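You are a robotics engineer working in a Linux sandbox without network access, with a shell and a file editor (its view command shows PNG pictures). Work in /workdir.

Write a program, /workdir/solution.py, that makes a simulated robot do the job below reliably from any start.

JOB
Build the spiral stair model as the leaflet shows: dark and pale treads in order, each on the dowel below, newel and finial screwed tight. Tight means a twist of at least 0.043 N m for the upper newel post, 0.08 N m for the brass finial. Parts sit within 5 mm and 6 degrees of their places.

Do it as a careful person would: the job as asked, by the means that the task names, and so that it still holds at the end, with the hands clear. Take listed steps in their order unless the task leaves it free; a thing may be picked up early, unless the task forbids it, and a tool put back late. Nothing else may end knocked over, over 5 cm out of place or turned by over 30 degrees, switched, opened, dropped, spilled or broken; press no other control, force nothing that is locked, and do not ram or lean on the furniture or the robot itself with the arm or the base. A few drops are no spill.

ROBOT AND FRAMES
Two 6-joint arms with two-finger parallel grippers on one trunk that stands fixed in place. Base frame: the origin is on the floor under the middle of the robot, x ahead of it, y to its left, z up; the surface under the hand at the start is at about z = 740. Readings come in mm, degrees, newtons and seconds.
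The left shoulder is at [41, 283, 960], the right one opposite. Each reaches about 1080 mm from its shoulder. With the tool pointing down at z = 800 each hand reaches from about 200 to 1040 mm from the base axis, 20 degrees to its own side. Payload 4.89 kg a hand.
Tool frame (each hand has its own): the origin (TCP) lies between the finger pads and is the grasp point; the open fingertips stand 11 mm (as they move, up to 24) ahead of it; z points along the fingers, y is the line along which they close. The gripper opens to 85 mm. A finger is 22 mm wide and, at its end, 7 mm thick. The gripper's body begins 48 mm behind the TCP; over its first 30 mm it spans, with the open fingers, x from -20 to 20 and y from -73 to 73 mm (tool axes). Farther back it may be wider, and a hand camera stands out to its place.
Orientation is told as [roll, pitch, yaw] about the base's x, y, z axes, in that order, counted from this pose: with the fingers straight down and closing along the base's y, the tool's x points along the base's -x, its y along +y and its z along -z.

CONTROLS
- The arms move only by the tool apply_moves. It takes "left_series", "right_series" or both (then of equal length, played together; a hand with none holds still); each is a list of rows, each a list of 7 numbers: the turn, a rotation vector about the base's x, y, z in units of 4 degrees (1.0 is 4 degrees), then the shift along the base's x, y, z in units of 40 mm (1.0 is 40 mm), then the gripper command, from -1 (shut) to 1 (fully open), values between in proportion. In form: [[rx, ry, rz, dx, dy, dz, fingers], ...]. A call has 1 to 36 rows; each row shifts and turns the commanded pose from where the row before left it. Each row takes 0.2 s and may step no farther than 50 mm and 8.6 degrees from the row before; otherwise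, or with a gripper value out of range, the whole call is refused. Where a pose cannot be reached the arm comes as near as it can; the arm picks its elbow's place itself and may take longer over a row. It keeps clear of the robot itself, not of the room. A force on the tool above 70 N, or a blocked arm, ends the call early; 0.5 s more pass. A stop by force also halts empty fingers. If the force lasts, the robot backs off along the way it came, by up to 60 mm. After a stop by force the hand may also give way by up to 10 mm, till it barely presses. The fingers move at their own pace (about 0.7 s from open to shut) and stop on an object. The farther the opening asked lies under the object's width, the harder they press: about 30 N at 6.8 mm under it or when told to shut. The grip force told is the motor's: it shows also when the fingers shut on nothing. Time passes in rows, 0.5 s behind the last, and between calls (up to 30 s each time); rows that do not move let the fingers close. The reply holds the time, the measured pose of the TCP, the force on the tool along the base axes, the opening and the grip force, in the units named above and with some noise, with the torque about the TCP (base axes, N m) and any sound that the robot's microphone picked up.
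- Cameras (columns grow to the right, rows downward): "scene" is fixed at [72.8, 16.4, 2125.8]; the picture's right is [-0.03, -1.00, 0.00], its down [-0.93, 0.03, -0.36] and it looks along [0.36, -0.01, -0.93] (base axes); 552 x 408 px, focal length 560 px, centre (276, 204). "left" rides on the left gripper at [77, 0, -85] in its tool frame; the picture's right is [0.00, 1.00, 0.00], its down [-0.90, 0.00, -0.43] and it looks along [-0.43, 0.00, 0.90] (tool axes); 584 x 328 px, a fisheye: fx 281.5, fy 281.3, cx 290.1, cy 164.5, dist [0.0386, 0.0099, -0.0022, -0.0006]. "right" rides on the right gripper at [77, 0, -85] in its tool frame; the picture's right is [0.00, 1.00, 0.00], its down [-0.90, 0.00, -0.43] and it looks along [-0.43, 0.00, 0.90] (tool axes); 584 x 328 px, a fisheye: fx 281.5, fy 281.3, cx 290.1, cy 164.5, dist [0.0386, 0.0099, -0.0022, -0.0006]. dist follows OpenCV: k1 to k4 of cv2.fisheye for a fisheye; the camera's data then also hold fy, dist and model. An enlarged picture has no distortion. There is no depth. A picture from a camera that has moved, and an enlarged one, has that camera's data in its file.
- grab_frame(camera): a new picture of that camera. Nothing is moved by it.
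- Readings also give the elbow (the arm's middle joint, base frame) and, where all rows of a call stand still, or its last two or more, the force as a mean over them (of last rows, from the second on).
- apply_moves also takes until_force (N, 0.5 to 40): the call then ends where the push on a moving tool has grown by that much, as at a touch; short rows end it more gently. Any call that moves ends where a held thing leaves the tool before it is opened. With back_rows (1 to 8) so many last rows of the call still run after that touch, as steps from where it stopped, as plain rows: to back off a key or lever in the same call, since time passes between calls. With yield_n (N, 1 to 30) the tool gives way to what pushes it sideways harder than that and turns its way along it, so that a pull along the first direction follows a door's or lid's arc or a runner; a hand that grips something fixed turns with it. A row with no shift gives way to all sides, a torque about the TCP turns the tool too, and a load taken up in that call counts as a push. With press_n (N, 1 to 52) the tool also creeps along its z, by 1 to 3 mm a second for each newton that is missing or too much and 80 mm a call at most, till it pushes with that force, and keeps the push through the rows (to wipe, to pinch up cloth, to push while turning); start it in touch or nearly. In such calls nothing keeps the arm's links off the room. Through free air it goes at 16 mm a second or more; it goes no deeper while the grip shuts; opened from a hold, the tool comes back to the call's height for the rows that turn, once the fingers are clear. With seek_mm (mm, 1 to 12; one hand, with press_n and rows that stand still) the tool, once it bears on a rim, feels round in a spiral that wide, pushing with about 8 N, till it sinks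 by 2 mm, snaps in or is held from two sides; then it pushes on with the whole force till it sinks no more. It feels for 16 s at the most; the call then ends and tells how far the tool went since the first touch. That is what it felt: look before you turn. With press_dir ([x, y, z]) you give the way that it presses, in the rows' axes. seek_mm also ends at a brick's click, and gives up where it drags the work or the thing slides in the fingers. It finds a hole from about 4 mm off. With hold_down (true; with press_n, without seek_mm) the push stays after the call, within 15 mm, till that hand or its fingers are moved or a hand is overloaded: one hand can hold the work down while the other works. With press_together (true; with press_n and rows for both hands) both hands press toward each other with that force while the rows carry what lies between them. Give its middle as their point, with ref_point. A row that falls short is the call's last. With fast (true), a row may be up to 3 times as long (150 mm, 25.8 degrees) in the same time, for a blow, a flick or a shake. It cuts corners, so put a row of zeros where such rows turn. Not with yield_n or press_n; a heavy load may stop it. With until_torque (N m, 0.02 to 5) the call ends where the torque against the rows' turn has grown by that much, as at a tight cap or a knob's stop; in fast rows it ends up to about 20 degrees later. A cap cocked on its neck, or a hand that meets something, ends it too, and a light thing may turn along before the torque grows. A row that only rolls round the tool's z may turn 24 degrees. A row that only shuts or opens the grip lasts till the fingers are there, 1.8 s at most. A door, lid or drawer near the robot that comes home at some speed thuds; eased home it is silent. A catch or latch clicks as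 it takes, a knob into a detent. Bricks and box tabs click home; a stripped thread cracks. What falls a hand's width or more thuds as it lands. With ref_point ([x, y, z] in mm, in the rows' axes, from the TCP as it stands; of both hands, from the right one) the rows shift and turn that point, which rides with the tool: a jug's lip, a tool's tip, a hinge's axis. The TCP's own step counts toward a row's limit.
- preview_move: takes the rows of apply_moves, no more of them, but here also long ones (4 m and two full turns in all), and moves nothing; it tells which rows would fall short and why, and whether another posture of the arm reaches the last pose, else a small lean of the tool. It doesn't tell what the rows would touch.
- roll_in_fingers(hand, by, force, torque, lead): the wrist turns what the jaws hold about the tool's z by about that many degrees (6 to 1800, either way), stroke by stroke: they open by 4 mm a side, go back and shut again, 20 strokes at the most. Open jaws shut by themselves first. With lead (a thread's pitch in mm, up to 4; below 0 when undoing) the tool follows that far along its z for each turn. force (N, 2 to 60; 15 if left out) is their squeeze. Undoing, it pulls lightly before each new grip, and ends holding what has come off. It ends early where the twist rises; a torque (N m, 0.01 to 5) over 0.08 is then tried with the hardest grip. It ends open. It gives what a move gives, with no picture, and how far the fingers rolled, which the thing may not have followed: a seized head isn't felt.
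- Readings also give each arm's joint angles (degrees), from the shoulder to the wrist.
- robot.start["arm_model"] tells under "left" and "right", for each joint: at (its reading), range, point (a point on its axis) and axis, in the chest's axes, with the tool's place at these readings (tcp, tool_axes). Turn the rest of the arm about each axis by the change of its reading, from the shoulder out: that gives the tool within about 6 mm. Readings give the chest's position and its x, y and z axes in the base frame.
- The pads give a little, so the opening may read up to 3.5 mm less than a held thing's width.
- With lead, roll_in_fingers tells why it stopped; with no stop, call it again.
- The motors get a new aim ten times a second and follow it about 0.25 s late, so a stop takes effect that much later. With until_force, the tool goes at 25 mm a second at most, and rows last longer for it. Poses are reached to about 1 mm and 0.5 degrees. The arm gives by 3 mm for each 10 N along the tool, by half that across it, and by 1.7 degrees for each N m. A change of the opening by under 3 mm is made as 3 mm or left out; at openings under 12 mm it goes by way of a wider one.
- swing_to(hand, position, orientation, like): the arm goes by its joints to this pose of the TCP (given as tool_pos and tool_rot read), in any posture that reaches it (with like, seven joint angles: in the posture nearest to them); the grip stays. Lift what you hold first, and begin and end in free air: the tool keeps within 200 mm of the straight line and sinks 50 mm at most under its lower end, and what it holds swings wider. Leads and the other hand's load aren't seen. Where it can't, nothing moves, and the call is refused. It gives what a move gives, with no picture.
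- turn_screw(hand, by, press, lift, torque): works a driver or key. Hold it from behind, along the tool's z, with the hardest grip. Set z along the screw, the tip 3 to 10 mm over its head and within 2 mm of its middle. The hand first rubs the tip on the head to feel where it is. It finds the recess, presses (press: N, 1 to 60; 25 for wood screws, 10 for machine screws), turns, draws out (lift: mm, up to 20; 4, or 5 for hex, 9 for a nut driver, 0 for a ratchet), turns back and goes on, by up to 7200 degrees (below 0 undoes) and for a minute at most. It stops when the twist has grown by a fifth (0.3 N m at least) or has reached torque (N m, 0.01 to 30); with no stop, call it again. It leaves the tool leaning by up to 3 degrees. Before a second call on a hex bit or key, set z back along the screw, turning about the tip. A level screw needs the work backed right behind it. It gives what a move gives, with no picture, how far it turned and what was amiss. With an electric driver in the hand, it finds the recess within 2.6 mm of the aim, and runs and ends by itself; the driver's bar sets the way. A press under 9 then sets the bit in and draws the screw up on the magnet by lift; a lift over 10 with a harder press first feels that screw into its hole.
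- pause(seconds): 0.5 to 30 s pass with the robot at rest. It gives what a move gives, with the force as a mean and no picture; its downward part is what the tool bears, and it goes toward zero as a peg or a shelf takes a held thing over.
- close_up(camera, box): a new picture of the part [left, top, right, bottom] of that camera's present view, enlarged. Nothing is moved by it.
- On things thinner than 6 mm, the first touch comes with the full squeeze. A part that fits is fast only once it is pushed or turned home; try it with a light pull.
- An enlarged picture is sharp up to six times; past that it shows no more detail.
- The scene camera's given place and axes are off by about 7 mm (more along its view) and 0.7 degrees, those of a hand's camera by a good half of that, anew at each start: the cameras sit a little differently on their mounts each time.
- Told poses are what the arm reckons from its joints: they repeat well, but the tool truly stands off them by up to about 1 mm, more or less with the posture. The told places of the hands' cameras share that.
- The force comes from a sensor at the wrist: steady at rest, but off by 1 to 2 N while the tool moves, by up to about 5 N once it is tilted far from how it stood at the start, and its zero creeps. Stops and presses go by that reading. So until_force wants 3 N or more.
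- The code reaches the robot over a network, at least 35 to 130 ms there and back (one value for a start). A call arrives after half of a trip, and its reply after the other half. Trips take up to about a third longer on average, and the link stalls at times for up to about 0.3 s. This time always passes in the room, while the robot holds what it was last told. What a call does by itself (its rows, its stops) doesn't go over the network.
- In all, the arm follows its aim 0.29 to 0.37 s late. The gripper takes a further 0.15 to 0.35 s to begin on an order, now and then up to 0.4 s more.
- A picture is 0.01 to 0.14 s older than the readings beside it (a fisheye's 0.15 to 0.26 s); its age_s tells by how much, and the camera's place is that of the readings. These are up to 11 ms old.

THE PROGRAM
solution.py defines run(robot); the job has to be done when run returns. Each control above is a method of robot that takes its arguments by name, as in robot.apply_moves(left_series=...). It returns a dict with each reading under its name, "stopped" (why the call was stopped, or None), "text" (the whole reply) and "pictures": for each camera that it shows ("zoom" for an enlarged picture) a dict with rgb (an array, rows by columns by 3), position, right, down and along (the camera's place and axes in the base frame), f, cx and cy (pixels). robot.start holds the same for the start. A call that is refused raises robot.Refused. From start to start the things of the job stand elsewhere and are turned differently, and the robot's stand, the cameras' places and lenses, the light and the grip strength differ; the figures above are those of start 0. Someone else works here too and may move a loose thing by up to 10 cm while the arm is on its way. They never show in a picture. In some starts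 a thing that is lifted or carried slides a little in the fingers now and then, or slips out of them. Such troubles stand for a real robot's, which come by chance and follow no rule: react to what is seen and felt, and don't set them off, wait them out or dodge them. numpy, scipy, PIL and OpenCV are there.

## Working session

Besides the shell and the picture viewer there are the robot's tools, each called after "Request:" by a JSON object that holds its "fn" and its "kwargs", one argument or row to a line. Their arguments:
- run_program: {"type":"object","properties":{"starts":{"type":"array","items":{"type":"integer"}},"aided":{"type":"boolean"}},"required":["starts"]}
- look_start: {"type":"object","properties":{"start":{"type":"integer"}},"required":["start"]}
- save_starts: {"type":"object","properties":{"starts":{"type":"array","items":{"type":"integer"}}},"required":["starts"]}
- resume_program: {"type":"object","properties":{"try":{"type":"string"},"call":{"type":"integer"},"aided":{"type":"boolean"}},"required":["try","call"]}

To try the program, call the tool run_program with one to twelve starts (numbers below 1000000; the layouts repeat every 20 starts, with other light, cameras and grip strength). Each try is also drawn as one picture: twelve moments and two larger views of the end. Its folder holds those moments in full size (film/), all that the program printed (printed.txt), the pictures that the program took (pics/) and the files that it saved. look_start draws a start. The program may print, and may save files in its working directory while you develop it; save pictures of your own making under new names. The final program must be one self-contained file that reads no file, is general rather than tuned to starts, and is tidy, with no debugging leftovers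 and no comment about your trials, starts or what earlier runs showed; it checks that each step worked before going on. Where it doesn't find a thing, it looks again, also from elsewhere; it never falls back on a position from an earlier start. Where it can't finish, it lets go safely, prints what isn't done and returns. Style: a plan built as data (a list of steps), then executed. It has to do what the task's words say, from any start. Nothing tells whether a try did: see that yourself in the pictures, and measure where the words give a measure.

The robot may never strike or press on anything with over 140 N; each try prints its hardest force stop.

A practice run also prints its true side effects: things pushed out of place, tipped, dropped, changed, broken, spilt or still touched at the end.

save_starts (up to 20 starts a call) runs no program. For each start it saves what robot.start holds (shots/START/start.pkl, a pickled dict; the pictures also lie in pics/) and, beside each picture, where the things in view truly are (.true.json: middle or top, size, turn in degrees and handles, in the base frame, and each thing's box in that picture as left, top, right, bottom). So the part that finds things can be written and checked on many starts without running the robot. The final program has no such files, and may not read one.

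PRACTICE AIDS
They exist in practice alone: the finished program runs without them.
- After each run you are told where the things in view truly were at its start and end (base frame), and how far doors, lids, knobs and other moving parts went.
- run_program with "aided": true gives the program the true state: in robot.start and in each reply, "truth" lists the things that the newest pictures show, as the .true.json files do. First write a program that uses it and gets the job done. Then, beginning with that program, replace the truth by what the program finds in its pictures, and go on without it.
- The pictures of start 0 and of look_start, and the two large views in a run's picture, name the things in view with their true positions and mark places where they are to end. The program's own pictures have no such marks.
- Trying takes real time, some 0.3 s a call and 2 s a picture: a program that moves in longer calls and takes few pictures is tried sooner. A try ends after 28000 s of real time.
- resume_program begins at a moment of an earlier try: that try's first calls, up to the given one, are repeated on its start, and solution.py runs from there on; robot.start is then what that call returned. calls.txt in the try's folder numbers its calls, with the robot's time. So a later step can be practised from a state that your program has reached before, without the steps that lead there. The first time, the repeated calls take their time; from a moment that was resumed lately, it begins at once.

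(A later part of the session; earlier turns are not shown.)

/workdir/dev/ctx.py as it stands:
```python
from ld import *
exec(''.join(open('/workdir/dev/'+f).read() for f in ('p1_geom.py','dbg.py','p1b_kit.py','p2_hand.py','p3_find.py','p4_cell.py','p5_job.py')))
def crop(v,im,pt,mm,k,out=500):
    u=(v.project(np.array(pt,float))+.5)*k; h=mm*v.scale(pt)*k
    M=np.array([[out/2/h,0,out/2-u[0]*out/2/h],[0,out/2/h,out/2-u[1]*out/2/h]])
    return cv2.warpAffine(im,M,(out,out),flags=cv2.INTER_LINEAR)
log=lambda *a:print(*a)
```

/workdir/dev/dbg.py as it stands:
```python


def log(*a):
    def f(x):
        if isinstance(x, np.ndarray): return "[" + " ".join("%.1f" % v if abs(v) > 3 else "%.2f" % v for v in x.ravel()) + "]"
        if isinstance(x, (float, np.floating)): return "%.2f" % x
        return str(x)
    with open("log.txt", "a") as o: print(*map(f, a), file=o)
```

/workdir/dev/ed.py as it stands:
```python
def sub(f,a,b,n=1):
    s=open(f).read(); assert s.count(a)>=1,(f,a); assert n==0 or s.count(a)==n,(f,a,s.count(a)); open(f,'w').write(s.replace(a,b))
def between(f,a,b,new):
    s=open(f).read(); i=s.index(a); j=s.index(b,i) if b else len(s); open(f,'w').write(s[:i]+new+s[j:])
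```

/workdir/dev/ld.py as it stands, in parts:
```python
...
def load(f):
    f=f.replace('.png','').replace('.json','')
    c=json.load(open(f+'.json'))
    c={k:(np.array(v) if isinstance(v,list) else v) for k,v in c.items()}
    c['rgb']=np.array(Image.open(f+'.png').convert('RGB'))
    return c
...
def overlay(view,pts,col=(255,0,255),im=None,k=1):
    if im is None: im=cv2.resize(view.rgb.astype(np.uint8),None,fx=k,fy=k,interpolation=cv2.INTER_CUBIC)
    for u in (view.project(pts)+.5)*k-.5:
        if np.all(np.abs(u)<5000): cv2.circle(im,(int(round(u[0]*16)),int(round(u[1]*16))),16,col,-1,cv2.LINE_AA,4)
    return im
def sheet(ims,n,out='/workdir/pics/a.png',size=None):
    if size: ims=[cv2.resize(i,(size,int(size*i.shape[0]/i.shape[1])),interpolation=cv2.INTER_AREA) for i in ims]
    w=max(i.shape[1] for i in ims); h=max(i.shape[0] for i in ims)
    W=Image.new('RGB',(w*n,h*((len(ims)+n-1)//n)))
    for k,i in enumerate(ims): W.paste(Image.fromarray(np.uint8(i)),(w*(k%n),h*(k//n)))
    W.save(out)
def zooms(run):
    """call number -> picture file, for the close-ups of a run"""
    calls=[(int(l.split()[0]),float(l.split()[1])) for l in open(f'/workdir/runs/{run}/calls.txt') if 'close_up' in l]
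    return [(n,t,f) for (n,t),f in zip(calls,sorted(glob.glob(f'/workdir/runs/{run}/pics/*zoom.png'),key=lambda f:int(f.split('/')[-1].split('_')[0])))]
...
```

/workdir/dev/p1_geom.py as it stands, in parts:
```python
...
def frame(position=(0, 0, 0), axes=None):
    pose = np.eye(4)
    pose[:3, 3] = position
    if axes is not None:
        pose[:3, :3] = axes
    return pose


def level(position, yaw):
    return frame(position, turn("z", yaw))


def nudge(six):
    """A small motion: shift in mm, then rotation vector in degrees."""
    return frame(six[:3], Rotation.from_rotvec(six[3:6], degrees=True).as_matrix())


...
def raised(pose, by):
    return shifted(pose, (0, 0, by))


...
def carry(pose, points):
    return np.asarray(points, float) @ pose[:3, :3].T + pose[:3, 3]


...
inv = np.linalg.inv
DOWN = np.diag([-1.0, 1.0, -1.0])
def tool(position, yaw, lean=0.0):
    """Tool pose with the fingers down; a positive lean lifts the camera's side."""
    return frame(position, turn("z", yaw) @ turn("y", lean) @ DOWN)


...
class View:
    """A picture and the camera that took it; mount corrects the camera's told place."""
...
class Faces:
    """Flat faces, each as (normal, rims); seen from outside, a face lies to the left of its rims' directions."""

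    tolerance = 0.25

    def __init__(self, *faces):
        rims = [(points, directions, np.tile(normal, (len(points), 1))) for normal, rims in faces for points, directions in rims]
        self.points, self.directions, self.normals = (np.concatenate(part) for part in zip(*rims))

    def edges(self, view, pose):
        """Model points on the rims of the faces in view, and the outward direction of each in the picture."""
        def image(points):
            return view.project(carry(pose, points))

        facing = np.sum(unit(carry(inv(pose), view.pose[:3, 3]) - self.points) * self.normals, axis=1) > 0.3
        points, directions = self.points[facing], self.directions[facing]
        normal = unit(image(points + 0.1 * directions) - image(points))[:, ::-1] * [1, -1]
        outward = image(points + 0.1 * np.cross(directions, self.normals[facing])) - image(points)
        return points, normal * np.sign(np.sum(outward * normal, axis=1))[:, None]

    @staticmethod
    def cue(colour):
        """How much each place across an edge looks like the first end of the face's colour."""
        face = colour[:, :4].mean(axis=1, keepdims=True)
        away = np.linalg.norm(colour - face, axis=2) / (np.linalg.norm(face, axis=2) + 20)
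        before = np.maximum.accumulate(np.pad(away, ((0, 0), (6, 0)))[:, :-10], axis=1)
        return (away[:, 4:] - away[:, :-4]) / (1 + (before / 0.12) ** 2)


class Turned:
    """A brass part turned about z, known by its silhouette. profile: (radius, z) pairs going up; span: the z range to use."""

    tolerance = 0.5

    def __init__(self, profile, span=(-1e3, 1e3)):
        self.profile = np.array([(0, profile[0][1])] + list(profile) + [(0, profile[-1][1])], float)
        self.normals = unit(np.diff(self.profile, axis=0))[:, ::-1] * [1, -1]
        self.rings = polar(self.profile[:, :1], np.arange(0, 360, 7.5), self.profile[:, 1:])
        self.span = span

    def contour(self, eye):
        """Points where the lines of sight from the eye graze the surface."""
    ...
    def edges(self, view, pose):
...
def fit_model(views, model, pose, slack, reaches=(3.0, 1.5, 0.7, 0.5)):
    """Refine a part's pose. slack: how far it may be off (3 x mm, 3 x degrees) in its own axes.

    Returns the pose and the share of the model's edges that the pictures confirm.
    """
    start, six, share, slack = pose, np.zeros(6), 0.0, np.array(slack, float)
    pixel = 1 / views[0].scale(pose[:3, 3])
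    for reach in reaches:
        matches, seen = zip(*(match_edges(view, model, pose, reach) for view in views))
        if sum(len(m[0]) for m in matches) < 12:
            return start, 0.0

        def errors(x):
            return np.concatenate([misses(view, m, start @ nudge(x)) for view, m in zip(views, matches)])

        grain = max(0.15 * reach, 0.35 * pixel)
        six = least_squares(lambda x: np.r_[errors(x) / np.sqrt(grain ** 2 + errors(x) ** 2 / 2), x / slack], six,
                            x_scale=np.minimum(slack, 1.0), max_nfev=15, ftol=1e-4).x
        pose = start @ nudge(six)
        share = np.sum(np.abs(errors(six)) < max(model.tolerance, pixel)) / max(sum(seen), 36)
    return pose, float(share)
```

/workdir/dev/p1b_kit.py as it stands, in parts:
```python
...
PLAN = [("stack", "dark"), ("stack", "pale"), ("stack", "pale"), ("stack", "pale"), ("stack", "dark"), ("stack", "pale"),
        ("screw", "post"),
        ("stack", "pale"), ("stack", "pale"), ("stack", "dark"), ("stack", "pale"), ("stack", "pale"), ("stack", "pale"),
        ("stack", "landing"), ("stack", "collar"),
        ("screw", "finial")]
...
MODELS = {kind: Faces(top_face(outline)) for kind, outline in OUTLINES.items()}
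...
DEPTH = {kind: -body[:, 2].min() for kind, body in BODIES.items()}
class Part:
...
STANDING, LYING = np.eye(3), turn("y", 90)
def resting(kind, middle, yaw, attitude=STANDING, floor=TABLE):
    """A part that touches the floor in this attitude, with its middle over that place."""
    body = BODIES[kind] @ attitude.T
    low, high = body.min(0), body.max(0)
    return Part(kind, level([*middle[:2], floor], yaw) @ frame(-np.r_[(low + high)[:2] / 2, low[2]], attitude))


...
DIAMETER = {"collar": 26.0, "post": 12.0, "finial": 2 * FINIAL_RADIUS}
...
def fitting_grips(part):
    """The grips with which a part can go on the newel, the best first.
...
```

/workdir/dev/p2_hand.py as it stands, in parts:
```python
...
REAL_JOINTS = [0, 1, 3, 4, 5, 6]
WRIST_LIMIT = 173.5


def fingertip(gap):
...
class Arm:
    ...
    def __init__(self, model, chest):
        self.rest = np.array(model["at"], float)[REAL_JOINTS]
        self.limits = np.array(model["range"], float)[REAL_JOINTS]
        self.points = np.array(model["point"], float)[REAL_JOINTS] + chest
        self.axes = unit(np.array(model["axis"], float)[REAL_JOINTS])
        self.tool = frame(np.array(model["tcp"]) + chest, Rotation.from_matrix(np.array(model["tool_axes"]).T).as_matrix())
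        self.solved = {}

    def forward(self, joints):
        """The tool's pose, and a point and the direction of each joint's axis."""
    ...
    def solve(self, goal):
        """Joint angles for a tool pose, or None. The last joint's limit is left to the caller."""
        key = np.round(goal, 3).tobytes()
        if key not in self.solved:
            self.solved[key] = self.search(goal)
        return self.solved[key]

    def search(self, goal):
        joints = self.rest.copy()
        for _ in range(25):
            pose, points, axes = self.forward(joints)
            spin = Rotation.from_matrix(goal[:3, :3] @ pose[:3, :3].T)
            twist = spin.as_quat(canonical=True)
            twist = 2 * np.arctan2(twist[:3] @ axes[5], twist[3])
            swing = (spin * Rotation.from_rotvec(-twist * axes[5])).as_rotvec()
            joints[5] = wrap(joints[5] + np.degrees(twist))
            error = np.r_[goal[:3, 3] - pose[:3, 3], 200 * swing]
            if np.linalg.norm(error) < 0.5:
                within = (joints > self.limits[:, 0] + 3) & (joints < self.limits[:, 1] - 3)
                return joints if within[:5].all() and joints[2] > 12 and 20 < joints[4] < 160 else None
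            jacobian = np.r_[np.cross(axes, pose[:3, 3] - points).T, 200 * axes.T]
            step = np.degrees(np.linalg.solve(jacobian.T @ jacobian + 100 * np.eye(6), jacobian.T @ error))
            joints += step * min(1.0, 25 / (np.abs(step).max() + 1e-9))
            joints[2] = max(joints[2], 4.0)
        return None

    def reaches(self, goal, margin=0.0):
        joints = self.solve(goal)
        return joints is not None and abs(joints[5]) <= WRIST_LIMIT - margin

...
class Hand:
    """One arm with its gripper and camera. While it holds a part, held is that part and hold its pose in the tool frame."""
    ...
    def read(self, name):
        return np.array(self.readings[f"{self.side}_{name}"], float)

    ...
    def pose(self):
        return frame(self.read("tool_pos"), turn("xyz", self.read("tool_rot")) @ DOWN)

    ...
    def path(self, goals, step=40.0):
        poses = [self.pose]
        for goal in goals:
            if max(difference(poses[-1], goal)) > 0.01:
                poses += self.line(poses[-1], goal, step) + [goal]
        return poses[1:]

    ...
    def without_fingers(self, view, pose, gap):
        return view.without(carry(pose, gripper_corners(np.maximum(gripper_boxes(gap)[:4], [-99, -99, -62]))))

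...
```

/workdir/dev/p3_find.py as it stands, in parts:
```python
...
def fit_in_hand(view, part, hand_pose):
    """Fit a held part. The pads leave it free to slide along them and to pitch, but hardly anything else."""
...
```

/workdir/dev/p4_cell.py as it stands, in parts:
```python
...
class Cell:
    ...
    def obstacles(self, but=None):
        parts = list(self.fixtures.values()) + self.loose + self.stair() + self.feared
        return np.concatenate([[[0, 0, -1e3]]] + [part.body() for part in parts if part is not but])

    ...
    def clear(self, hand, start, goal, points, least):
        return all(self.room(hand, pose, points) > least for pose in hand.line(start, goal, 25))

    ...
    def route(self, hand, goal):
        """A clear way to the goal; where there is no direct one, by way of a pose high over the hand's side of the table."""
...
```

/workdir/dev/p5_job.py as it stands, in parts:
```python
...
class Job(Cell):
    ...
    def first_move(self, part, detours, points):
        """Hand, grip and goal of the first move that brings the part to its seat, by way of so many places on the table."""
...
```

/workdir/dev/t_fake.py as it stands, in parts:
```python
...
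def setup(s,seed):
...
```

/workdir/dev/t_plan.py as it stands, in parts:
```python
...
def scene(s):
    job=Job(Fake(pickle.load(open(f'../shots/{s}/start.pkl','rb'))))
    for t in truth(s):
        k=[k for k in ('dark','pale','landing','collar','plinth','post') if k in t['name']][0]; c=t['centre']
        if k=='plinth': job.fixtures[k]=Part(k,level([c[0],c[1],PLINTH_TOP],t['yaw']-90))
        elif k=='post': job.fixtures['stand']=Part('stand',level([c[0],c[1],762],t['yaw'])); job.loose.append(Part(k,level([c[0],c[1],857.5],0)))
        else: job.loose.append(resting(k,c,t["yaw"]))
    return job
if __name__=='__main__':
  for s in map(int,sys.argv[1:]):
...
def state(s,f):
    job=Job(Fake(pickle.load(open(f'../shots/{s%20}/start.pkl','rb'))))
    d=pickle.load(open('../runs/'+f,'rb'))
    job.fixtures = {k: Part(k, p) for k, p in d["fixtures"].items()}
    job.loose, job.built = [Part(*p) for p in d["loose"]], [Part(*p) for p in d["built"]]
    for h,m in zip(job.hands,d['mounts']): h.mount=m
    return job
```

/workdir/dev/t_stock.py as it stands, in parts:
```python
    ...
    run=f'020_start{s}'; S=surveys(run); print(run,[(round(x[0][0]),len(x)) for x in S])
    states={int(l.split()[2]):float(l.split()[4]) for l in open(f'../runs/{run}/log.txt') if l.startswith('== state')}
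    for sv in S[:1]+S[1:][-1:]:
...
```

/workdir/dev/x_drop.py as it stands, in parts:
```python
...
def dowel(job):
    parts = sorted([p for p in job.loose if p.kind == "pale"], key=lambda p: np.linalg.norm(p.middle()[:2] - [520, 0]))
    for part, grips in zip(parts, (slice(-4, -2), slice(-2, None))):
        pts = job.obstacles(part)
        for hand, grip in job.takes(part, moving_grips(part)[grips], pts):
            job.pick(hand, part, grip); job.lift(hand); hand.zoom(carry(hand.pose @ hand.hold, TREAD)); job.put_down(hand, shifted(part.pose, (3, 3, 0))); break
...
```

```bash
cd /workdir/runs; for s in 130 131 132; do d=022_start$s; echo "== $d"; cat $d/log.txt | cut -c1-150 | grep -v "^mount\|^dowel \|^plinth\|^cal\|^flat" | sed 's/the force on the tool changed by as much as was asked; the commanded/F/' | tail -n +8| uniq | head -70; done
```

```text
== 022_start130
inspect post [-0.50 -0.24 1.24] 1.45 0.62
grip right (0, 0, 0) 11.90
## dropped lay [455.0 -440.0] t 157.70
standing post 440.00 -434.00 0.60
stock pa pa pa pa pa pa pa pa pa da da da la br br br
brass post [545.3 -405.8 745.8] [0.94 0.34 0.00] 0.79
inspect post [-0.50 -0.04 -0.26] 0.17 0.97
grip right (-61, 180, -30) 11.90
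stopped right ): F  [489.1 218.5 807.7] [-0.70 1.60 -0.30]
stopped right ): F  [489.0 218.5 807.7] [-0.30 1.20 0.30]
stopped right ): F  [489.0 218.5 807.7] [-0.20 1.00 0.40]
stopped right ): F  [488.9 218.5 807.7] [-0.30 1.60 0.40]
put down [1.63 -1.00 0.28]
post [3.0 -1.75 0.06] 0.14 0.99
inspect post [-0.09 -0.06 -0.01] 0.02 0.71
grip left (0, 0, 0) 11.90
sight [0.40 0.63 -0.52] [-0.26 0.09 0.00] 0.96 newel [0.76 -1.04] 0.72
stopped left : F p [583.4 -54.9 971.4] [0.30 0.70 0.70]
stopped left : F p [583.5 -54.9 971.4] [0.30 0.30 1.00]
stopped left : F p [583.4 -54.9 971.4] [0.50 0.30 0.80]
stopped left : F p [583.4 -54.9 971.4] [0.50 0.20 1.20]
caught [0.54 0.49 4.1]
roll [582.1 -54.8 970.1] 360.00 None
roll [581.2 -55.0 969.1] 360.00 None
roll [581.7 -54.9 968.4] 360.00 None
roll [582.0 -55.0 967.7] 304.00 the twist at the wrist rose to the torque asked for
roll [582.5 -54.1 967.8] 1.00 the twist at the wrist rose to the torque asked for
tight 0.55
placed [-0.23 0.05 0.23] -0.00 0.07 0.97
== state 1 t 457.20 call 158
== 022_start131
inspect post [0.39 -0.09 -0.20] 1.03 0.77
grip right (0, 0, 0) 12.00
## dropped lay [455.0 -165.0] t 174.70
standing post 904.00 -272.00 0.45
stock pa pa pa pa pa pa pa pa da pa da da la br br br
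brass post [542.5 -135.6 745.9] [0.94 0.33 0.00] 0.66
inspect post [1.37 1.01 -0.13] 0.06 0.94
grip left (-61, 180, -30) 12.00
!! TROUBLE the left hand was stopped on its way t 267.90
stopped left : F p [498.0 -150.8 768.6] [0.00 -1.40 0.20]
stopped left : F p [498.0 -150.8 768.6] [-0.20 -1.50 0.10]
stopped left : F p [498.0 -150.8 768.6] [0.20 -1.80 0.20]
put down [0.30 0.30 0.00]
standing post 894.00 -216.00 0.45
stock pa pa pa pa pa pa pa pa da pa da da la br br br
brass post [544.2 -139.1 746.0] [0.94 0.33 0.00] 0.61
inspect post [0.25 0.80 -0.03] 0.38 0.57
grip right (-63, 0, 60) 12.00
stopped right ): F  [437.2 -220.5 812.5] [1.60 -1.00 2.10]
put down [-0.01 -0.89 -1.50]
post [-1.15 -0.13 -1.25] 0.18 0.99
inspect post [0.68 -0.18 -0.90] 0.12 0.67
grip right (0, 0, 0) 12.00
sight [2.40 0.67 -1.69] [-0.40 0.56 -0.00] 0.99 newel [-1.28 -0.20] 0.67
stopped right ): F  [608.2 59.3 976.0] [-0.10 0.30 0.40]
stopped right ): F  [608.2 59.3 976.0] [0.00 0.20 0.40]
stopped right ): F  [608.2 59.2 976.0] [-0.10 0.10 0.70]
caught [-0.75 0.92 8.1]
roll [608.5 59.0 972.7] 120.00 the grip shut on nothing
roll [611.8 58.9 972.9] 0.00 the jaws are shut, and hold nothing
roll [610.8 58.6 972.9] 0.00 the jaws are shut, and hold nothing
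roll [611.6 58.9 972.9] 0.00 the jaws are shut, and hold nothing
roll [611.7 58.9 972.9] 0.00 the jaws are shut, and hold nothing
roll [611.3 59.9 973.0] 0.00 the jaws are shut, and hold nothing
roll [610.5 58.6 972.8] 0.00 the jaws are shut, and hold nothing
!! TROUBLE the post part does not come tight t 498.60
standing post 736.00 -52.00 0.27
stock pa pa pa pa pa pa pa pa pa da da da la br br br
on newel? [0.00 0.00 0.00] 0.00 0.00
brass post [393.5 45.3 745.9] [-0.71 -0.71 0.00] 1.00
inspect post [-0.13 -0.36 -0.11] 0.38 0.90
grip left (-61, 180, -30) 12.00
!! TROUBLE the left hand was stopped on its way t 628.20
stopped left : F p [428.0 78.7 768.5] [0.40 -0.30 3.00]
stopped left : F p [428.0 78.7 768.4] [1.10 -0.30 3.1]
put down [0.40 -1.00 -0.10]
standing post 738.00 -54.00 0.27
stock pa pa pa pa pa pa pa pa pa da da da la br br br
brass post [391.9 46.3 746.0] [-0.70 -0.71 0.00] 1.00
inspect post [-0.10 -0.98 -0.05] 0.08 0.81
grip left (-63, 0, 60) 12.00
stopped left : F p [438.0 -220.1 814.4] [0.10 -1.10 3.2]
put down [0.91 -0.16 0.72]
post [-0.88 -0.10 -1.21] 0.09 0.99
inspect post [0.66 0.13 -0.68] 0.09 0.72
grip right (0, 0, 0) 12.00
sight [2.12 0.20 -1.36] [-0.13 0.54 -0.00] 1.00 newel [-1.16 -0.56] 0.66
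stopped right ): F  [611.0 58.6 969.1] [3.3 2.60 -2.50]
stopped right ): F  [611.0 58.7 969.1] [0.80 0.00 0.10]
caught [1.77 0.06 1.76]
roll [613.2 58.5 967.8] 360.00 None
roll [613.4 58.7 966.9] 360.00 None
roll [613.6 58.7 966.2] 360.00 None
roll [613.7 58.8 965.4] 360.00 None
roll [610.9 59.0 965.5] 0.00 the twist at the wrist rose to the torque asked for
tight -1.87
placed [1.09 0.39 -1.74] -0.00 0.05 0.99
== state 1 t 986.40 call 391
== 022_start132
inspect post [0.09 -0.03 -0.11] 0.38 0.78
grip right (0, 0, 0) 12.00
## dropped lay [455.0 165.0] t 158.90
standing post 514.00 -416.00 0.42
stock pa pa pa pa pa pa pa pa da da pa da la br br br
brass post [544.1 196.8 745.8] [0.94 0.34 0.00] 0.82
inspect post [-0.24 -0.45 -0.11] 0.06 0.99
grip left (-61, 180, -30) 11.60
stopped left : the held thing left the tool; the commanded pose is now the measured o [497.6 179.8 805.8] [-0.90 0.90 0.00]
!! TROUBLE the post part slipped out t 236.70
standing post 516.00 -416.00 0.41
stock pa pa pa pa pa pa pa pa da da pa da la br br br
brass post [537.6 214.2 745.7] [0.94 0.34 0.00] 0.89
inspect post [-0.45 -0.42 -0.21] 0.02 0.99
grip left (-61, 180, -30) 12.00
!! TROUBLE the left hand was stopped on its way t 320.30
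stopped left : F p [490.4 195.9 767.9] [-1.00 0.60 0.60]
stopped left : F p [490.4 195.9 767.9] [-0.70 0.80 0.60]
stopped left : F p [490.4 195.8 767.9] [-0.90 0.90 1.30]
put down [-0.20 -1.00 -0.20]
standing post 472.00 186.00 0.39
stock pa pa pa pa pa pa da pa da pa da pa la br br br
brass post [537.0 215.2 745.6] [0.94 0.34 0.00] 0.89
inspect post [-0.37 -0.50 -0.09] 0.09 0.95
grip left (-63, 0, 60) 12.00
stopped left : F p [491.8 -274.2 814.1] [0.10 -0.30 1.00]
put down [0.04 0.79 0.15]
post [-1.40 2.60 -0.14] 0.02 1.00
inspect post [0.26 -0.12 -0.01] 0.06 0.80
grip right (0, 0, 0) 11.60
sight [1.04 0.67 -2.64] [-0.34 0.23 0.00] 0.97 newel [-0.32 0.64] 0.64
stopped right ): F  [621.1 -114.8 972.6] [2.70 -0.80 1.00]
stopped right ): F  [621.2 -114.7 972.6] [0.60 -0.70 1.20]
stopped right ): F  [621.2 -114.8 972.6] [0.20 -0.50 1.80]
stopped right ): F  [621.3 -114.8 972.6] [0.10 -0.70 1.70]
caught [1.64 -0.33 3.6]
roll [622.4 -114.8 972.3] 360.00 None
roll [622.2 -114.8 971.7] 360.00 None
roll [621.7 -114.9 970.8] 360.00 None
roll [622.3 -114.7 970.1] 360.00 None
roll [621.9 -115.1 970.2] 0.00 the twist at the wrist rose to the torque asked for
tight 1.22
placed [0.49 0.03 -0.12] -0.00 0.16 0.99
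== state 1 t 678.50 call 256
```

```bash
cd /workdir/runs; for s in 134 135 136 137; do d=022_start$s; echo "== $d"; cat $d/log.txt | cut -c1-150 | grep -v "^mount\|^standing\|^dowel \|^plinth\|^cal\|^flat\|^brass\|sink\|^seat\|^on \|^stopped.*force on\|^sight\|^placed" | tail -n +3| head -40; done
```

```text
== 022_start134
inspect pale [-0.51 0.15 -0.34] 0.29 1.00
grip left (np.float64(41.08219923081984), 90, 0.0) 4.80
put down [0.30 -0.40 0.10]
inspect pale [-0.63 0.04 -0.27] 0.04 0.99
grip left (np.float64(41.08219923081984), 0, 0.0) 4.80
put down [-0.10 0.00 -0.10]
stock pa pa pa pa pa pa pa pa pa da da da la po br br
== state 100 t 267.60 call 124
inspect pale [1.99 -0.71 0.04] 0.17 1.00
grip left (-9, 0, 32) 32.30
== state 1 t 332.60 call 156
inspect pale [-0.36 0.08 -0.24] 0.07 1.00
grip left (40, 0, 0) 37.20
## dropped edge [782.1 4.6] t 369.90
stock pa pa pa pa pa pa pa da da da la po br br wo wo
== state 101 t 423.60 call 194
wood at [759.4 -5.7] t 451.30
wood pale [761.5 -8.5 784.6] [-0.29 0.16 0.94] 0.79
inspect pale [0.03 -0.27 0.74] 0.22 0.92
grip right (40, 0, -15) 37.20
put down [0.06 -0.30 1.65]
inspect pale [-0.48 0.29 -0.18] 0.11 1.00
grip left (0, 180, 30) 32.80
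== state 2 t 565.80 call 256
== 022_start135
inspect pale [0.53 0.19 0.06] 0.06 0.99
grip left (40, 0, 0) 36.80
## dropped onto [467.3 355.0] t 154.30
stock pa pa pa pa pa pa pa da da da pa pa la po br br
== state 100 t 196.70 call 89
inspect pale [0.04 -0.77 -0.06] 0.05 1.00
grip right (-9, 0, 32) 32.40
== state 1 t 254.70 call 121
inspect pale [0.67 0.05 -0.24] 0.33 1.00
grip left (np.float64(41.08219923081984), 90, 0.0) 4.80
put down [0.00 0.40 -0.10]
inspect pale [-0.32 -0.48 -0.39] 0.08 1.00
grip right (np.float64(41.08219923081984), 0, 0.0) 4.80
put down [0.10 -0.00 -0.10]
stock pa pa pa pa pa pa da da da pa pa la po br br
== state 101 t 394.90 call 190
inspect pale [-0.76 -0.51 -0.41] 0.02 1.00
grip right (-9, 0, 32) 32.40
== state 2 t 459.40 call 221
== 022_start136
make way pale True
inspect pale [1.32 -0.23 -0.78] 0.19 1.00
grip right (40, 0, 15) 37.60
put down [-0.40 0.71 0.20]
inspect pale [0.15 -0.67 -0.24] 0.09 1.00
grip left (40, 0, 0) 37.20
## dropped edge [671.8 -178.9] t 209.40
stock pa pa pa pa pa pa pa da da pa da pa la po br br
== state 100 t 260.60 call 110
inspect pale [-0.08 -0.54 -0.40] 0.07 0.99
grip left (-9, 0, 32) 32.40
== state 1 t 322.80 call 140
inspect pale [0.09 -0.57 -0.46] 0.14 1.00
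grip right (np.float64(41.08219923081984), 90, 0.0) 4.80
put down [0.00 -0.30 -0.10]
inspect pale [0.46 -0.56 -0.26] 0.05 0.99
grip left (np.float64(41.08219923081984), 0, 0.0) 4.80
put down [0.40 0.10 0.10]
stock pa pa pa pa pa pa pa da da da pa la po br br
== state 101 t 467.40 call 211
inspect pale [0.02 -0.34 -0.82] 0.08 1.00
grip right (-9, 0, 32) 32.40
== state 2 t 519.30 call 236
== 022_start137
inspect pale [10.0 -12.0 -0.00] 3.00 0.07
dowel? 0.00
!! the pale part is not where it was
stock pa pa pa pa pa pa pa pa da pa da da la po br br
== state 100 t 194.10 call 83
inspect pale [0.44 -0.60 -0.42] 0.06 1.00
grip left (0, 180, 30) 32.90
stopped left : the held thing left the tool; the commanded pose is now the measured o [676.0 193.5 813.0] [-0.80 -0.40 -2.30]
!! TROUBLE the pale part slipped out t 210.60
stock pa pa pa pa pa pa pa da pa pa da da la po br br
inspect pale [-1.60 -0.64 -0.39] 0.04 1.00
grip left (0, 180, 30) 32.90
== state 1 t 331.50 call 151
inspect pale [0.55 -0.86 -0.19] 0.11 0.99
grip left (40, 0, 0) 37.30
## dropped plinth [704.5 22.6] t 362.20
stock pa pa pa pa pa pa pa da da da la po br br wo
== state 101 t 415.50 call 187
wood at [720.8 28.0] t 435.00
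wood pale [672.6 10.8 780.2] [-0.00 0.01 1.00] 0.98
inspect pale [0.28 0.21 -0.34] 0.52 1.00
grip left (40, 0, 0) 37.50
put down [1.20 -0.18 -0.05]
inspect pale [0.43 -0.46 -0.26] 0.07 1.00
grip left (-9, 0, 32) 32.40
== state 2 t 553.00 call 246
```

```bash
cd /workdir/runs; awk '$2>225 && $2<285' 022_start131/calls.txt | cut -c1-420; cat 022_start131/printed.txt | head
```

```text
96 229.5 s apply_moves
97 229.6 s close_up
98 234.1 s apply_moves
99 238.6 s apply_moves
100 238.7 s close_up
101 241.5 s apply_moves
102 246.0 s apply_moves
103 253.4 s apply_moves
104 253.5 s close_up
105 256.6 s apply_moves
106 258.8 s apply_moves
107 260.6 s apply_moves
108 263.0 s apply_moves
109 267.9 s apply_moves
110 269.2 s apply_moves
111 274.5 s apply_moves
112 275.9 s apply_moves
113 278.3 s apply_moves
114 280.3 s apply_moves
115 282.7 s apply_moves
116 284.0 s apply_moves
the left hand was stopped on its way; looking again
the post part does not come tight; looking again
the left hand was stopped on its way; looking again
```

View /workdir/runs/022_start131/film.png

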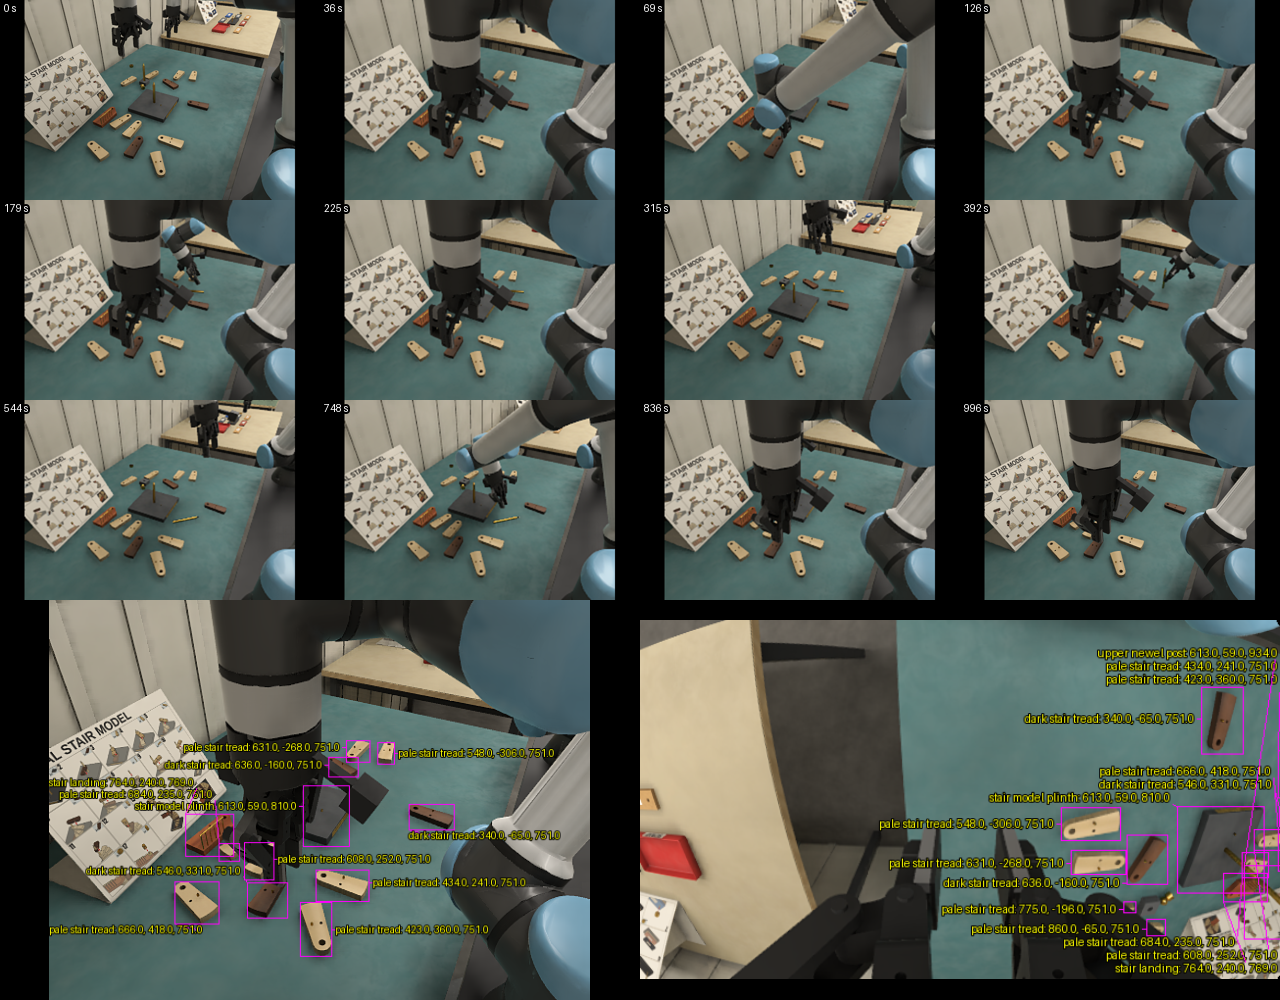

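```bash
cd /workdir/dev; cat > t4.py <<'E'
from t_plan import *
import ctx; G=ctx.__dict__; G['log']=lambda *a:None
for s,pos,ax in ((131,[542.5,-135.6,745.9],[.94,.33]),(132,[537.6,214.2,745.7],[.94,.34]),(130,[545.3,-405.8,745.8],[.94,.34])):
    job=state(s,f'022_start{s}/state1.pkl'); job.built=[]
    p=Part('post',level(pos,np.degrees(np.arctan2(ax[1],ax[0])))@frame(axes=LYING)); job.loose.append(p)
    hand,grip,goal=job.first_move(p,1,job.obstacles(p)); job.loose.remove(p)
    start=raised(p.pose@grip.pose,45); hand.held,hand.hold=p,inv(grip.pose)
    r=hand.readings; r[hand.side+'_tool_pos']=start[:3,3]; r[hand.side+'_tool_rot']=Rotation.from_matrix(start[:3,:3]@DOWN).as_euler('xyz',degrees=True); r[hand.side+'_finger_gap']=12
    R=job.route(hand,raised(goal@grip.pose,45)); print(s,hand.side,grip.name,goal[:3,3])
    for q in [start]+hand.path(R):
        j=hand.arm.solve(q); P=hand.arm.forward(j)[1]; print('  ',q[:3,3].round(),q[:3,2].round(2),j.round(),P[2].round(),P[4].round())
E
python3 t4.py | awk 'NR%2==1 || /left|right/'
```

```text
131 left (-61, 180, -30) [ 455. -220.  856.]
   [ 496. -152.  850.] [-0.47 -0.17 -0.87] [  34.   46.   69.   96.   66. -131.] [ 308.  245. 1257.] [ 532.  -59. 1092.]
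   [ 493. -156.  850.] [-0.39 -0.15 -0.91] [  35.   44.   72.  102.   70. -129.] [ 296.  244. 1267.] [ 509.  -64. 1095.]
   [ 485. -164.  850.] [-0.22 -0.11 -0.97] [  39.   41.   78.  112.   77. -126.] [ 272.  241. 1282.] [ 462.  -74. 1095.]
   [ 478. -172.  851.] [-0.05 -0.08 -1.  ] [  42.   39.   82.  122.   85. -124.] [ 252.  235. 1291.] [ 415.  -85. 1090.]
   [ 470. -180.  851.] [ 0.13 -0.05 -0.99] [  46.   38.   86.  132.   93. -122.] [ 235.  228. 1296.] [ 368.  -95. 1077.]
   [ 462. -188.  851.] [ 0.31 -0.03 -0.95] [  50.   38.   89.  140.  103. -122.] [ 222.  215. 1295.] [ 325. -106. 1058.]
   [ 455. -196.  851.] [ 0.48 -0.01 -0.88] [  54.   39.   92.  149.  112. -122.] [ 212.  198. 1289.] [ 283. -116. 1032.]
   [ 447. -204.  852.] [ 0.63 -0.   -0.78] [  58.   42.   93.  158.  122. -124.] [ 205.  177. 1277.] [ 246. -126. 1000.]
   [ 440. -212.  852.] [ 0.76  0.   -0.65] [  61.   46.   93.  168.  132. -128.] [ 201.  150. 1256.] [ 214. -136.  960.]
   [ 432. -220.  852.] [ 0.87  0.   -0.5 ] [  64.   51.   92.  180.  141. -134.] [ 199.  119. 1226.] [ 188. -148.  913.]
132 left (-61, 180, -30) [ 510. -275.  856.]
   [492. 198. 850.] [-0.47 -0.17 -0.87] [   5.   23.  106.  101.   78. -158.] [ 224.  399. 1352.] [ 517.  246. 1106.]
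   [491. 171. 850.] [-0.4  -0.14 -0.91] [   9.   22.  107.  107.   79. -155.] [ 215.  389. 1355.] [ 497.  218. 1108.]
   [491. 119. 850.] [-0.25 -0.07 -0.97] [  16.   21.  109.  117.   82. -148.] [ 204.  370. 1357.] [ 457.  164. 1106.]
   [490.  66. 851.] [-0.08 -0.02 -1.  ] [  24.   22.  109.  127.   87. -141.] [ 201.  349. 1355.] [ 420.  111. 1099.]
   [490.  14. 851.] [ 0.09  0.02 -1.  ] [  32.   24.  108.  135.   94. -135.] [ 204.  322. 1348.] [ 384.   61. 1086.]
   [489. -39. 851.] [ 0.26  0.05 -0.96] [  39.   28.  105.  143.  102. -131.] [ 209.  290. 1336.] [ 351.   11. 1068.]
   [489. -91. 851.] [ 0.42  0.07 -0.9 ] [  46.   33.  102.  150.  110. -128.] [ 215.  251. 1318.] [ 319.  -38. 1044.]
   [ 488. -144.  852.] [ 0.57  0.07 -0.82] [  52.   38.   97.  156.  119. -127.] [ 219.  209. 1293.] [ 291.  -86. 1014.]
   [ 488. -196.  852.] [ 0.71  0.05 -0.7 ] [  56.   45.   90.  162.  128. -128.] [ 221.  164. 1259.] [ 267. -134.  978.]
   [ 488. -249.  852.] [ 0.82  0.02 -0.57] [  60.   53.   82.  170.  136. -133.] [ 222.  120. 1214.] [ 248. -182.  934.]
   [ 487. -275.  852.] [ 0.87  0.   -0.5 ] [  62.   58.   77.  174.  140. -137.] [ 223.   99. 1186.] [ 241. -206.  910.]
130 right (-61, 180, -30) [510. 220. 856.]
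   [ 499. -422.  814.] [-0.47 -0.17 -0.87] [-10.  24. 111. 109. 104. 154.] [ 233. -443. 1348.] [ 525. -366. 1068.]
   [ 499. -422.  850.] [-0.47 -0.17 -0.87] [-10.  21. 110. 104. 104. 154.] [ 208. -439. 1358.] [ 525. -366. 1104.]
   [ 499. -398.  850.] [-0.42 -0.19 -0.89] [ -7.  19. 112. 107. 104. 143.] [ 199. -430. 1361.] [ 509. -341. 1105.]
   [ 498. -374.  850.] [-0.37 -0.21 -0.91] [ -4.  18. 113. 110. 103. 133.] [ 191. -423. 1364.] [ 494. -317. 1106.]
   [ 498. -350.  850.] [-0.31 -0.22 -0.92] [ -1.  17. 115. 113. 103. 123.] [ 183. -416. 1367.] [ 478. -294. 1105.]
   [ 498. -325.  850.] [-0.25 -0.23 -0.94] [  2.  16. 116. 117. 103. 113.] [ 178. -409. 1368.] [ 463. -272. 1104.]
   [ 497. -301.  850.] [-0.2  -0.25 -0.95] [  5.  16. 117. 120. 103. 103.] [ 173. -403. 1369.] [ 448. -251. 1103.]
   [ 497. -277.  850.] [-0.14 -0.26 -0.96] [  8.  15. 118. 123. 103.  93.] [ 170. -397. 1370.] [ 433. -230. 1100.]
   [ 496. -253.  851.] [-0.08 -0.26 -0.96] [ 12.  15. 119. 126. 104.  83.] [ 169. -391. 1370.] [ 419. -209. 1097.]
   [ 496. -228.  851.] [-0.02 -0.27 -0.96] [ 15.  16. 119. 130. 105.  74.] [ 169. -384. 1369.] [ 405. -190. 1093.]
   [ 495. -204.  851.] [ 0.04 -0.27 -0.96] [ 18.  16. 119. 133. 106.  64.] [ 170. -377. 1368.] [ 391. -170. 1089.]
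   [ 495. -180.  851.] [ 0.1  -0.27 -0.96] [ 21.  17. 119. 136. 107.  54.] [ 172. -369. 1367.] [ 378. -151. 1084.]
   [ 494. -156.  851.] [ 0.16 -0.27 -0.95] [ 25.  18. 119. 139. 108.  44.] [ 176. -359. 1364.] [ 366. -132. 1078.]
   [ 494. -132.  851.] [ 0.21 -0.27 -0.94] [ 28.  19. 119. 142. 110.  34.] [ 180. -349. 1362.] [ 354. -114. 1072.]
   [ 493. -107.  851.] [ 0.27 -0.26 -0.93] [ 31.  21. 118. 145. 111.  24.] [ 184. -338. 1358.] [ 342.  -95. 1065.]
   [493. -83. 851.] [ 0.33 -0.25 -0.91] [ 34.  22. 117. 147. 113.  14.] [ 189. -325. 1354.] [ 331.  -77. 1057.]
   [493. -59. 851.] [ 0.38 -0.24 -0.89] [ 37.  24. 116. 150. 115.   3.] [ 194. -312. 1349.] [ 321.  -59. 1049.]
   [492. -35. 851.] [ 0.44 -0.23 -0.87] [ 39.  26. 115. 153. 117.  -7.] [ 199. -297. 1343.] [ 311.  -41. 1040.]
   [492. -10. 851.] [ 0.49 -0.22 -0.84] [ 42.  28. 113. 156. 119. -18.] [ 203. -282. 1336.] [ 301.  -22. 1031.]
   [491.  14. 851.] [ 0.54 -0.2  -0.82] [ 44.  30. 111. 158. 121. -30.] [ 207. -266. 1328.] [ 292.   -4. 1021.]
   [491.  38. 852.] [ 0.59 -0.18 -0.79] [ 47.  32. 110. 161. 124. -41.] [ 211. -249. 1319.] [ 284.   14. 1010.]
   [490.  62. 852.] [ 0.63 -0.16 -0.76] [ 49.  35. 107. 163. 126. -53.] [ 214. -232. 1309.] [276.  32. 999.]
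   [490.  87. 852.] [ 0.68 -0.14 -0.72] [ 51.  37. 105. 166. 128. -65.] [ 217. -215. 1298.] [268.  50. 986.]
   [489. 111. 852.] [ 0.72 -0.12 -0.69] [ 53.  40. 103. 169. 130. -78.] [ 219. -198. 1285.] [261.  68. 974.]
   [489. 135. 852.] [ 0.76 -0.1  -0.65] [ 55.  43. 100. 172. 132. -91.] [ 221. -180. 1272.] [255.  87. 960.]
   [488. 159. 852.] [ 0.79 -0.07 -0.61] [  56.   46.   97.  175.  134. -104.] [ 223. -163. 1257.] [250. 106. 946.]
   [488. 184. 852.] [ 0.82 -0.04 -0.57] [  58.   49.   93.  178.  136. -118.] [ 224. -146. 1240.] [245. 125. 931.]
   [487. 208. 852.] [ 0.85 -0.01 -0.52] [  59.   52.   90.  181.  138. -132.] [ 225. -130. 1222.] [241. 145. 915.]
   [487. 220. 852.] [ 0.87  0.   -0.5 ] [  60.   53.   88.  182.  138. -139.] [ 226. -121. 1213.] [240. 155. 907.]
```

```bash
cd /workdir/dev; cat > t4.py <<'E'
from t_fake import *
def gap(h,q):
    j=h.arm.solve(q)
    if j is None: return 999,None
    P=h.arm.forward(j)[1][3:5]
    near=np.c_[[41,41],np.clip(P[:,1],-283,283),[960,960]]
    return np.linalg.norm(P-near,axis=1).min(),P.round().tolist()
job=scene(0)
for side,pos,yaw,lean in ((0,(432,-220,852),0,-60),(0,(487,-275,852),0,-60),(1,(487,220,852),0,-60),(0,(438,-220,814),0,-30),(0,(492,-220,765),0,-60),(1,(499,-234,765),0,-60)):
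    for l in (lean,-lean):
        q=tool(pos,yaw,l)
        if q[0,2]>0: print(side,pos,l,gap(job.hands[side],q))
R=[]
p0=Hand.play
def play(s,poses,**o):
    for q in poses[-1:]: R.append((gap(s,q)[0],s.side,q[:3,3].round().tolist(),q[:3,2].round(1).tolist(),gap(s,q)[1]))
    p0(s,poses,**o)
Hand.play=play
for s in (0,3,8,9,14,17):
    job=setup(s,0); R.clear()
    for action,kind in PLAN: getattr(job,action)(kind)
    print(s,np.percentile([r[0] for r in R],[0,2,5,10,20]).round(),min(R))
E
time python3 t4.py
```

```text
0 (432, -220, 852) -60 (np.float64(153.98660778954377), [[302.0, -93.0, 913.0], [188.0, -148.0, 913.0]])
0 (487, -275, 852) -60 (np.float64(206.1437085361899), [[353.0, -147.0, 910.0], [241.0, -206.0, 910.0]])
1 (487, 220, 852) -60 (np.float64(205.267554865887), [[349.0, 91.0, 907.0], [239.0, 155.0, 907.0]])
0 (438, -220, 814) -30 (np.float64(226.41698596522957), [[371.0, -71.0, 994.0], [265.0, -140.0, 994.0]])
0 (492, -220, 765) -60 (np.float64(246.7927660071031), [[354.0, -91.0, 820.0], [244.0, -155.0, 820.0]])
1 (499, -234, 765) -60 (np.float64(255.11271656779533), [[266.0, -369.0, 800.0], [240.0, -245.0, 800.0]])
0 [250. 252. 368. 404. 426.] (np.float64(250.11611679337813), 'right', [497.0, -220.0, 792.0], [0.5, -0.0, -0.9], [[316.0, -362.0, 952.0], [291.0, -237.0, 952.0]])
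3 [213. 226. 264. 357. 401.] (np.float64(213.46449856213994), 'right', [328.0, -318.0, 769.0], [-0.1, -0.5, -0.8], [[289.0, -341.0, 999.0], [251.0, -220.0, 999.0]])
8 [158. 217. 251. 322. 351.] (np.float64(158.1963690667924), 'right', [380.0, -322.0, 781.0], [0.4, -0.4, -0.8], [[228.0, -374.0, 956.0], [199.0, -250.0, 956.0]])
9 [196. 250. 297. 314. 370.] (np.float64(196.17370556518463), 'left', [389.0, 78.0, 814.0], [0.3, -0.4, -0.8], [[279.0, 336.0, 975.0], [237.0, 216.0, 975.0]])
14 [206. 250. 272. 321. 440.] (np.float64(205.70492596511542), 'left', [410.0, -227.0, 814.0], [0.5, -0.2, -0.8], [[352.0, -25.0, 971.0], [246.0, -96.0, 971.0]])
17 [211. 259. 281. 363. 406.] (np.float64(211.44712202148438), 'right', [416.0, -22.0, 814.0], [0.4, 0.4, -0.8], [[315.0, -267.0, 968.0], [252.0, -157.0, 968.0]])
real	1m34.569s
user	1m34.683s
sys	0m0.056s
```

```bash
cd /workdir/dev; cat > e4.py <<'E'
from ed import *
f='p2_hand.py'
sub(f,'''                return joints if within[:5].all() and joints[2] > 12 and 20 < joints[4] < 160 else None
''','''                return joints if within[:5].all() and joints[2] > 12 and 20 < joints[4] < 160 and self.off_trunk(points[3:5]) else None
''')
sub(f,'''    def reaches(self''','''    def off_trunk(self, points):
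        """Whether these points of the wrist keep away from the line between the shoulders."""
        nearest = self.chest + np.c_[np.full(len(points), SHOULDER[0]), np.clip(points[:, 1], -SHOULDER[1], SHOULDER[1]), np.zeros(len(points))]
        return np.linalg.norm(points - nearest, axis=1).min() > 225

    def reaches(self''')
sub(f,'''        self.solved = {}
''','''        self.chest, self.solved = chest, {}
''')
sub(f,'WRIST_LIMIT = 173.5\n','WRIST_LIMIT = 173.5\nSHOULDER = (41.0, 283.0)\n')
f='p1_geom.py'
sub(f,'''    tolerance = 0.25
''','''    tolerance, shrink = 0.25, 0.001
''')
sub(f,'''    tolerance = 0.5
''','''    tolerance, shrink = 0.4, 0.2
''')
sub(f,'''    start, six, share, slack = pose, np.zeros(6), 0.0, np.array(slack, float)
''','''    start, six, share, slack = pose, np.zeros(7), 0.0, np.r_[slack, model.shrink]
''')
sub(f,'''for view, m in zip(views, matches)])
''','''for view, m in zip(views, matches)]) - x[6]
''')
sub(f,'''        pose = start @ nudge(six)
''','''        pose = start @ nudge(six)
        global SH; SH = six[6]
''')
E
python3 e4.py; cat > t4.py <<'E'
from t_plan import *
import ctx; G=ctx.__dict__; G['log']=lambda *a:None
import re
def sightings(run):
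    Z=zooms(run); out=[(t,f0,f) for (n0,_,f0),(n,t,f) in zip(Z,Z[1:]) if n==n0+1]
    L=open(f'../runs/{run}/log.txt').read()
    info=re.findall(r'^inspect (\w+).*\n(?:dowel.*\n)?grip (\w+) \(0, (-?\d+), 0\).*\n(?:stopped.*\n)*sight (.*)\n(?:(?:stopped|   sink).*\n)*(caught.*)?',L,re.M)
    return list(zip(out,info))
if __name__=='__main__':
  ims=[]
  for s in range(126,134):
    run=f'022_start{s}'; job=state(s,f'{run}/'+sorted(glob.glob(f'../runs/{run}/state?.pkl'))[-1].split('/')[-1])
    for (t,f0,f),(kind,side,yaw,sight,caught) in sightings(run):
        h=job.hands[side=='right']; v=View(load(f0),h.mount); hp=v.told@inv(h.camera); v=h.without_fingers(v,hp,DIAMETER[kind])
        g=fitting_grips(resting(kind,(0,0),0))[0]; held=Part(kind,hp@inv(g.pose)); res=[]
        for sh in (0.001,0.2):
            Turned.shrink=sh
            seen,share=fit_in_hand(v,held,hp); res.append((carry(inv(held.pose)@seen.pose,[0,0,-DEPTH[kind]])+[0,0,DEPTH[kind]]).round(2).tolist()+[round(share,2),round(float(G['SH']),2)])
        print(s,kind,side,yaw,*res,caught)
        if s in (126,128,131,133): ims.append(overlay(v,carry(seen.pose,MODELS[kind].edges(v,seen.pose)[0])))
  sheet(ims,5,size=480)
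E
time python3 t4.py
```

```text
126 post right 0 [-0.12, -1.18, -0.38, 1.0, 0.0] [-0.58, -1.19, 0.49, 0.99, 0.04] caught [0.74 0.44 3.3]
126 finial right 0 [-0.93, -0.86, 0.25, 0.68, -0.0] [-0.97, -0.86, 0.29, 0.68, -0.06] caught [0.01 0.13 6.1]
127 post right 0 [1.08, 0.31, -0.13, 0.99, 0.0] [0.62, 0.3, 0.79, 1.0, 0.04] caught [1.15 0.12 3.1]
127 finial right -45 [0.07, -0.1, 0.63, 0.61, 0.0] [0.62, -0.11, -0.19, 0.61, -0.09] caught [0.06 -0.02 6.5]
128 post right 0 [-0.24, 0.95, -0.42, 0.96, 0.0] [-0.68, 0.95, 0.47, 0.97, 0.04] caught [1.68 -0.01 1.98]
128 finial right -45 [-1.06, 0.67, 0.22, 0.63, -0.0] [-1.19, 0.67, 0.43, 0.63, 0.0] caught [-0.06 -0.24 5.5]
129 post right 0 [3.65, -0.39, -0.35, 0.98, 0.0] [3.08, -0.41, 0.73, 0.98, 0.05] caught [1.31 -0.10 2.69]
129 finial right 0 [2.57, -0.67, 0.26, 0.67, -0.0] [2.72, -0.66, 0.04, 0.69, -0.0] caught [0.20 -0.14 5.5]
130 post left 0 [0.95, -1.94, -0.93, 0.93, 0.0] [0.57, -1.95, -0.16, 0.93, 0.04] caught [0.54 0.49 4.1]
131 post right 0 [1.77, -1.52, -1.77, 0.99, 0.0] [1.09, -1.57, -0.39, 0.99, 0.06] caught [-0.75 0.92 8.1]
131 post right 0 [1.97, -1.5, -1.2, 0.99, 0.0] [1.41, -1.52, -0.06, 0.99, 0.05] caught [1.77 0.06 1.76]
132 post right 0 [2.74, 0.83, -3.37, 0.95, 0.0] [1.57, 0.87, -0.97, 0.95, 0.09] caught [1.64 -0.33 3.6]
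133 post right 0 [0.5, 0.87, -1.72, 0.99, 0.0] [-0.49, 0.84, 0.18, 0.99, 0.09] 
133 post right 0 [1.13, 0.87, -1.28, 0.99, 0.0] [0.46, 0.83, 0.02, 0.99, 0.06] caught [1.67 0.37 3.00]
133 finial right 0 [0.4, 1.29, 0.3, 0.77, -0.0] [0.54, 1.3, 0.13, 0.76, -0.03] caught [0.18 0.14 6.0]
real	0m4.966s
user	0m5.092s
sys	0m0.048s
```

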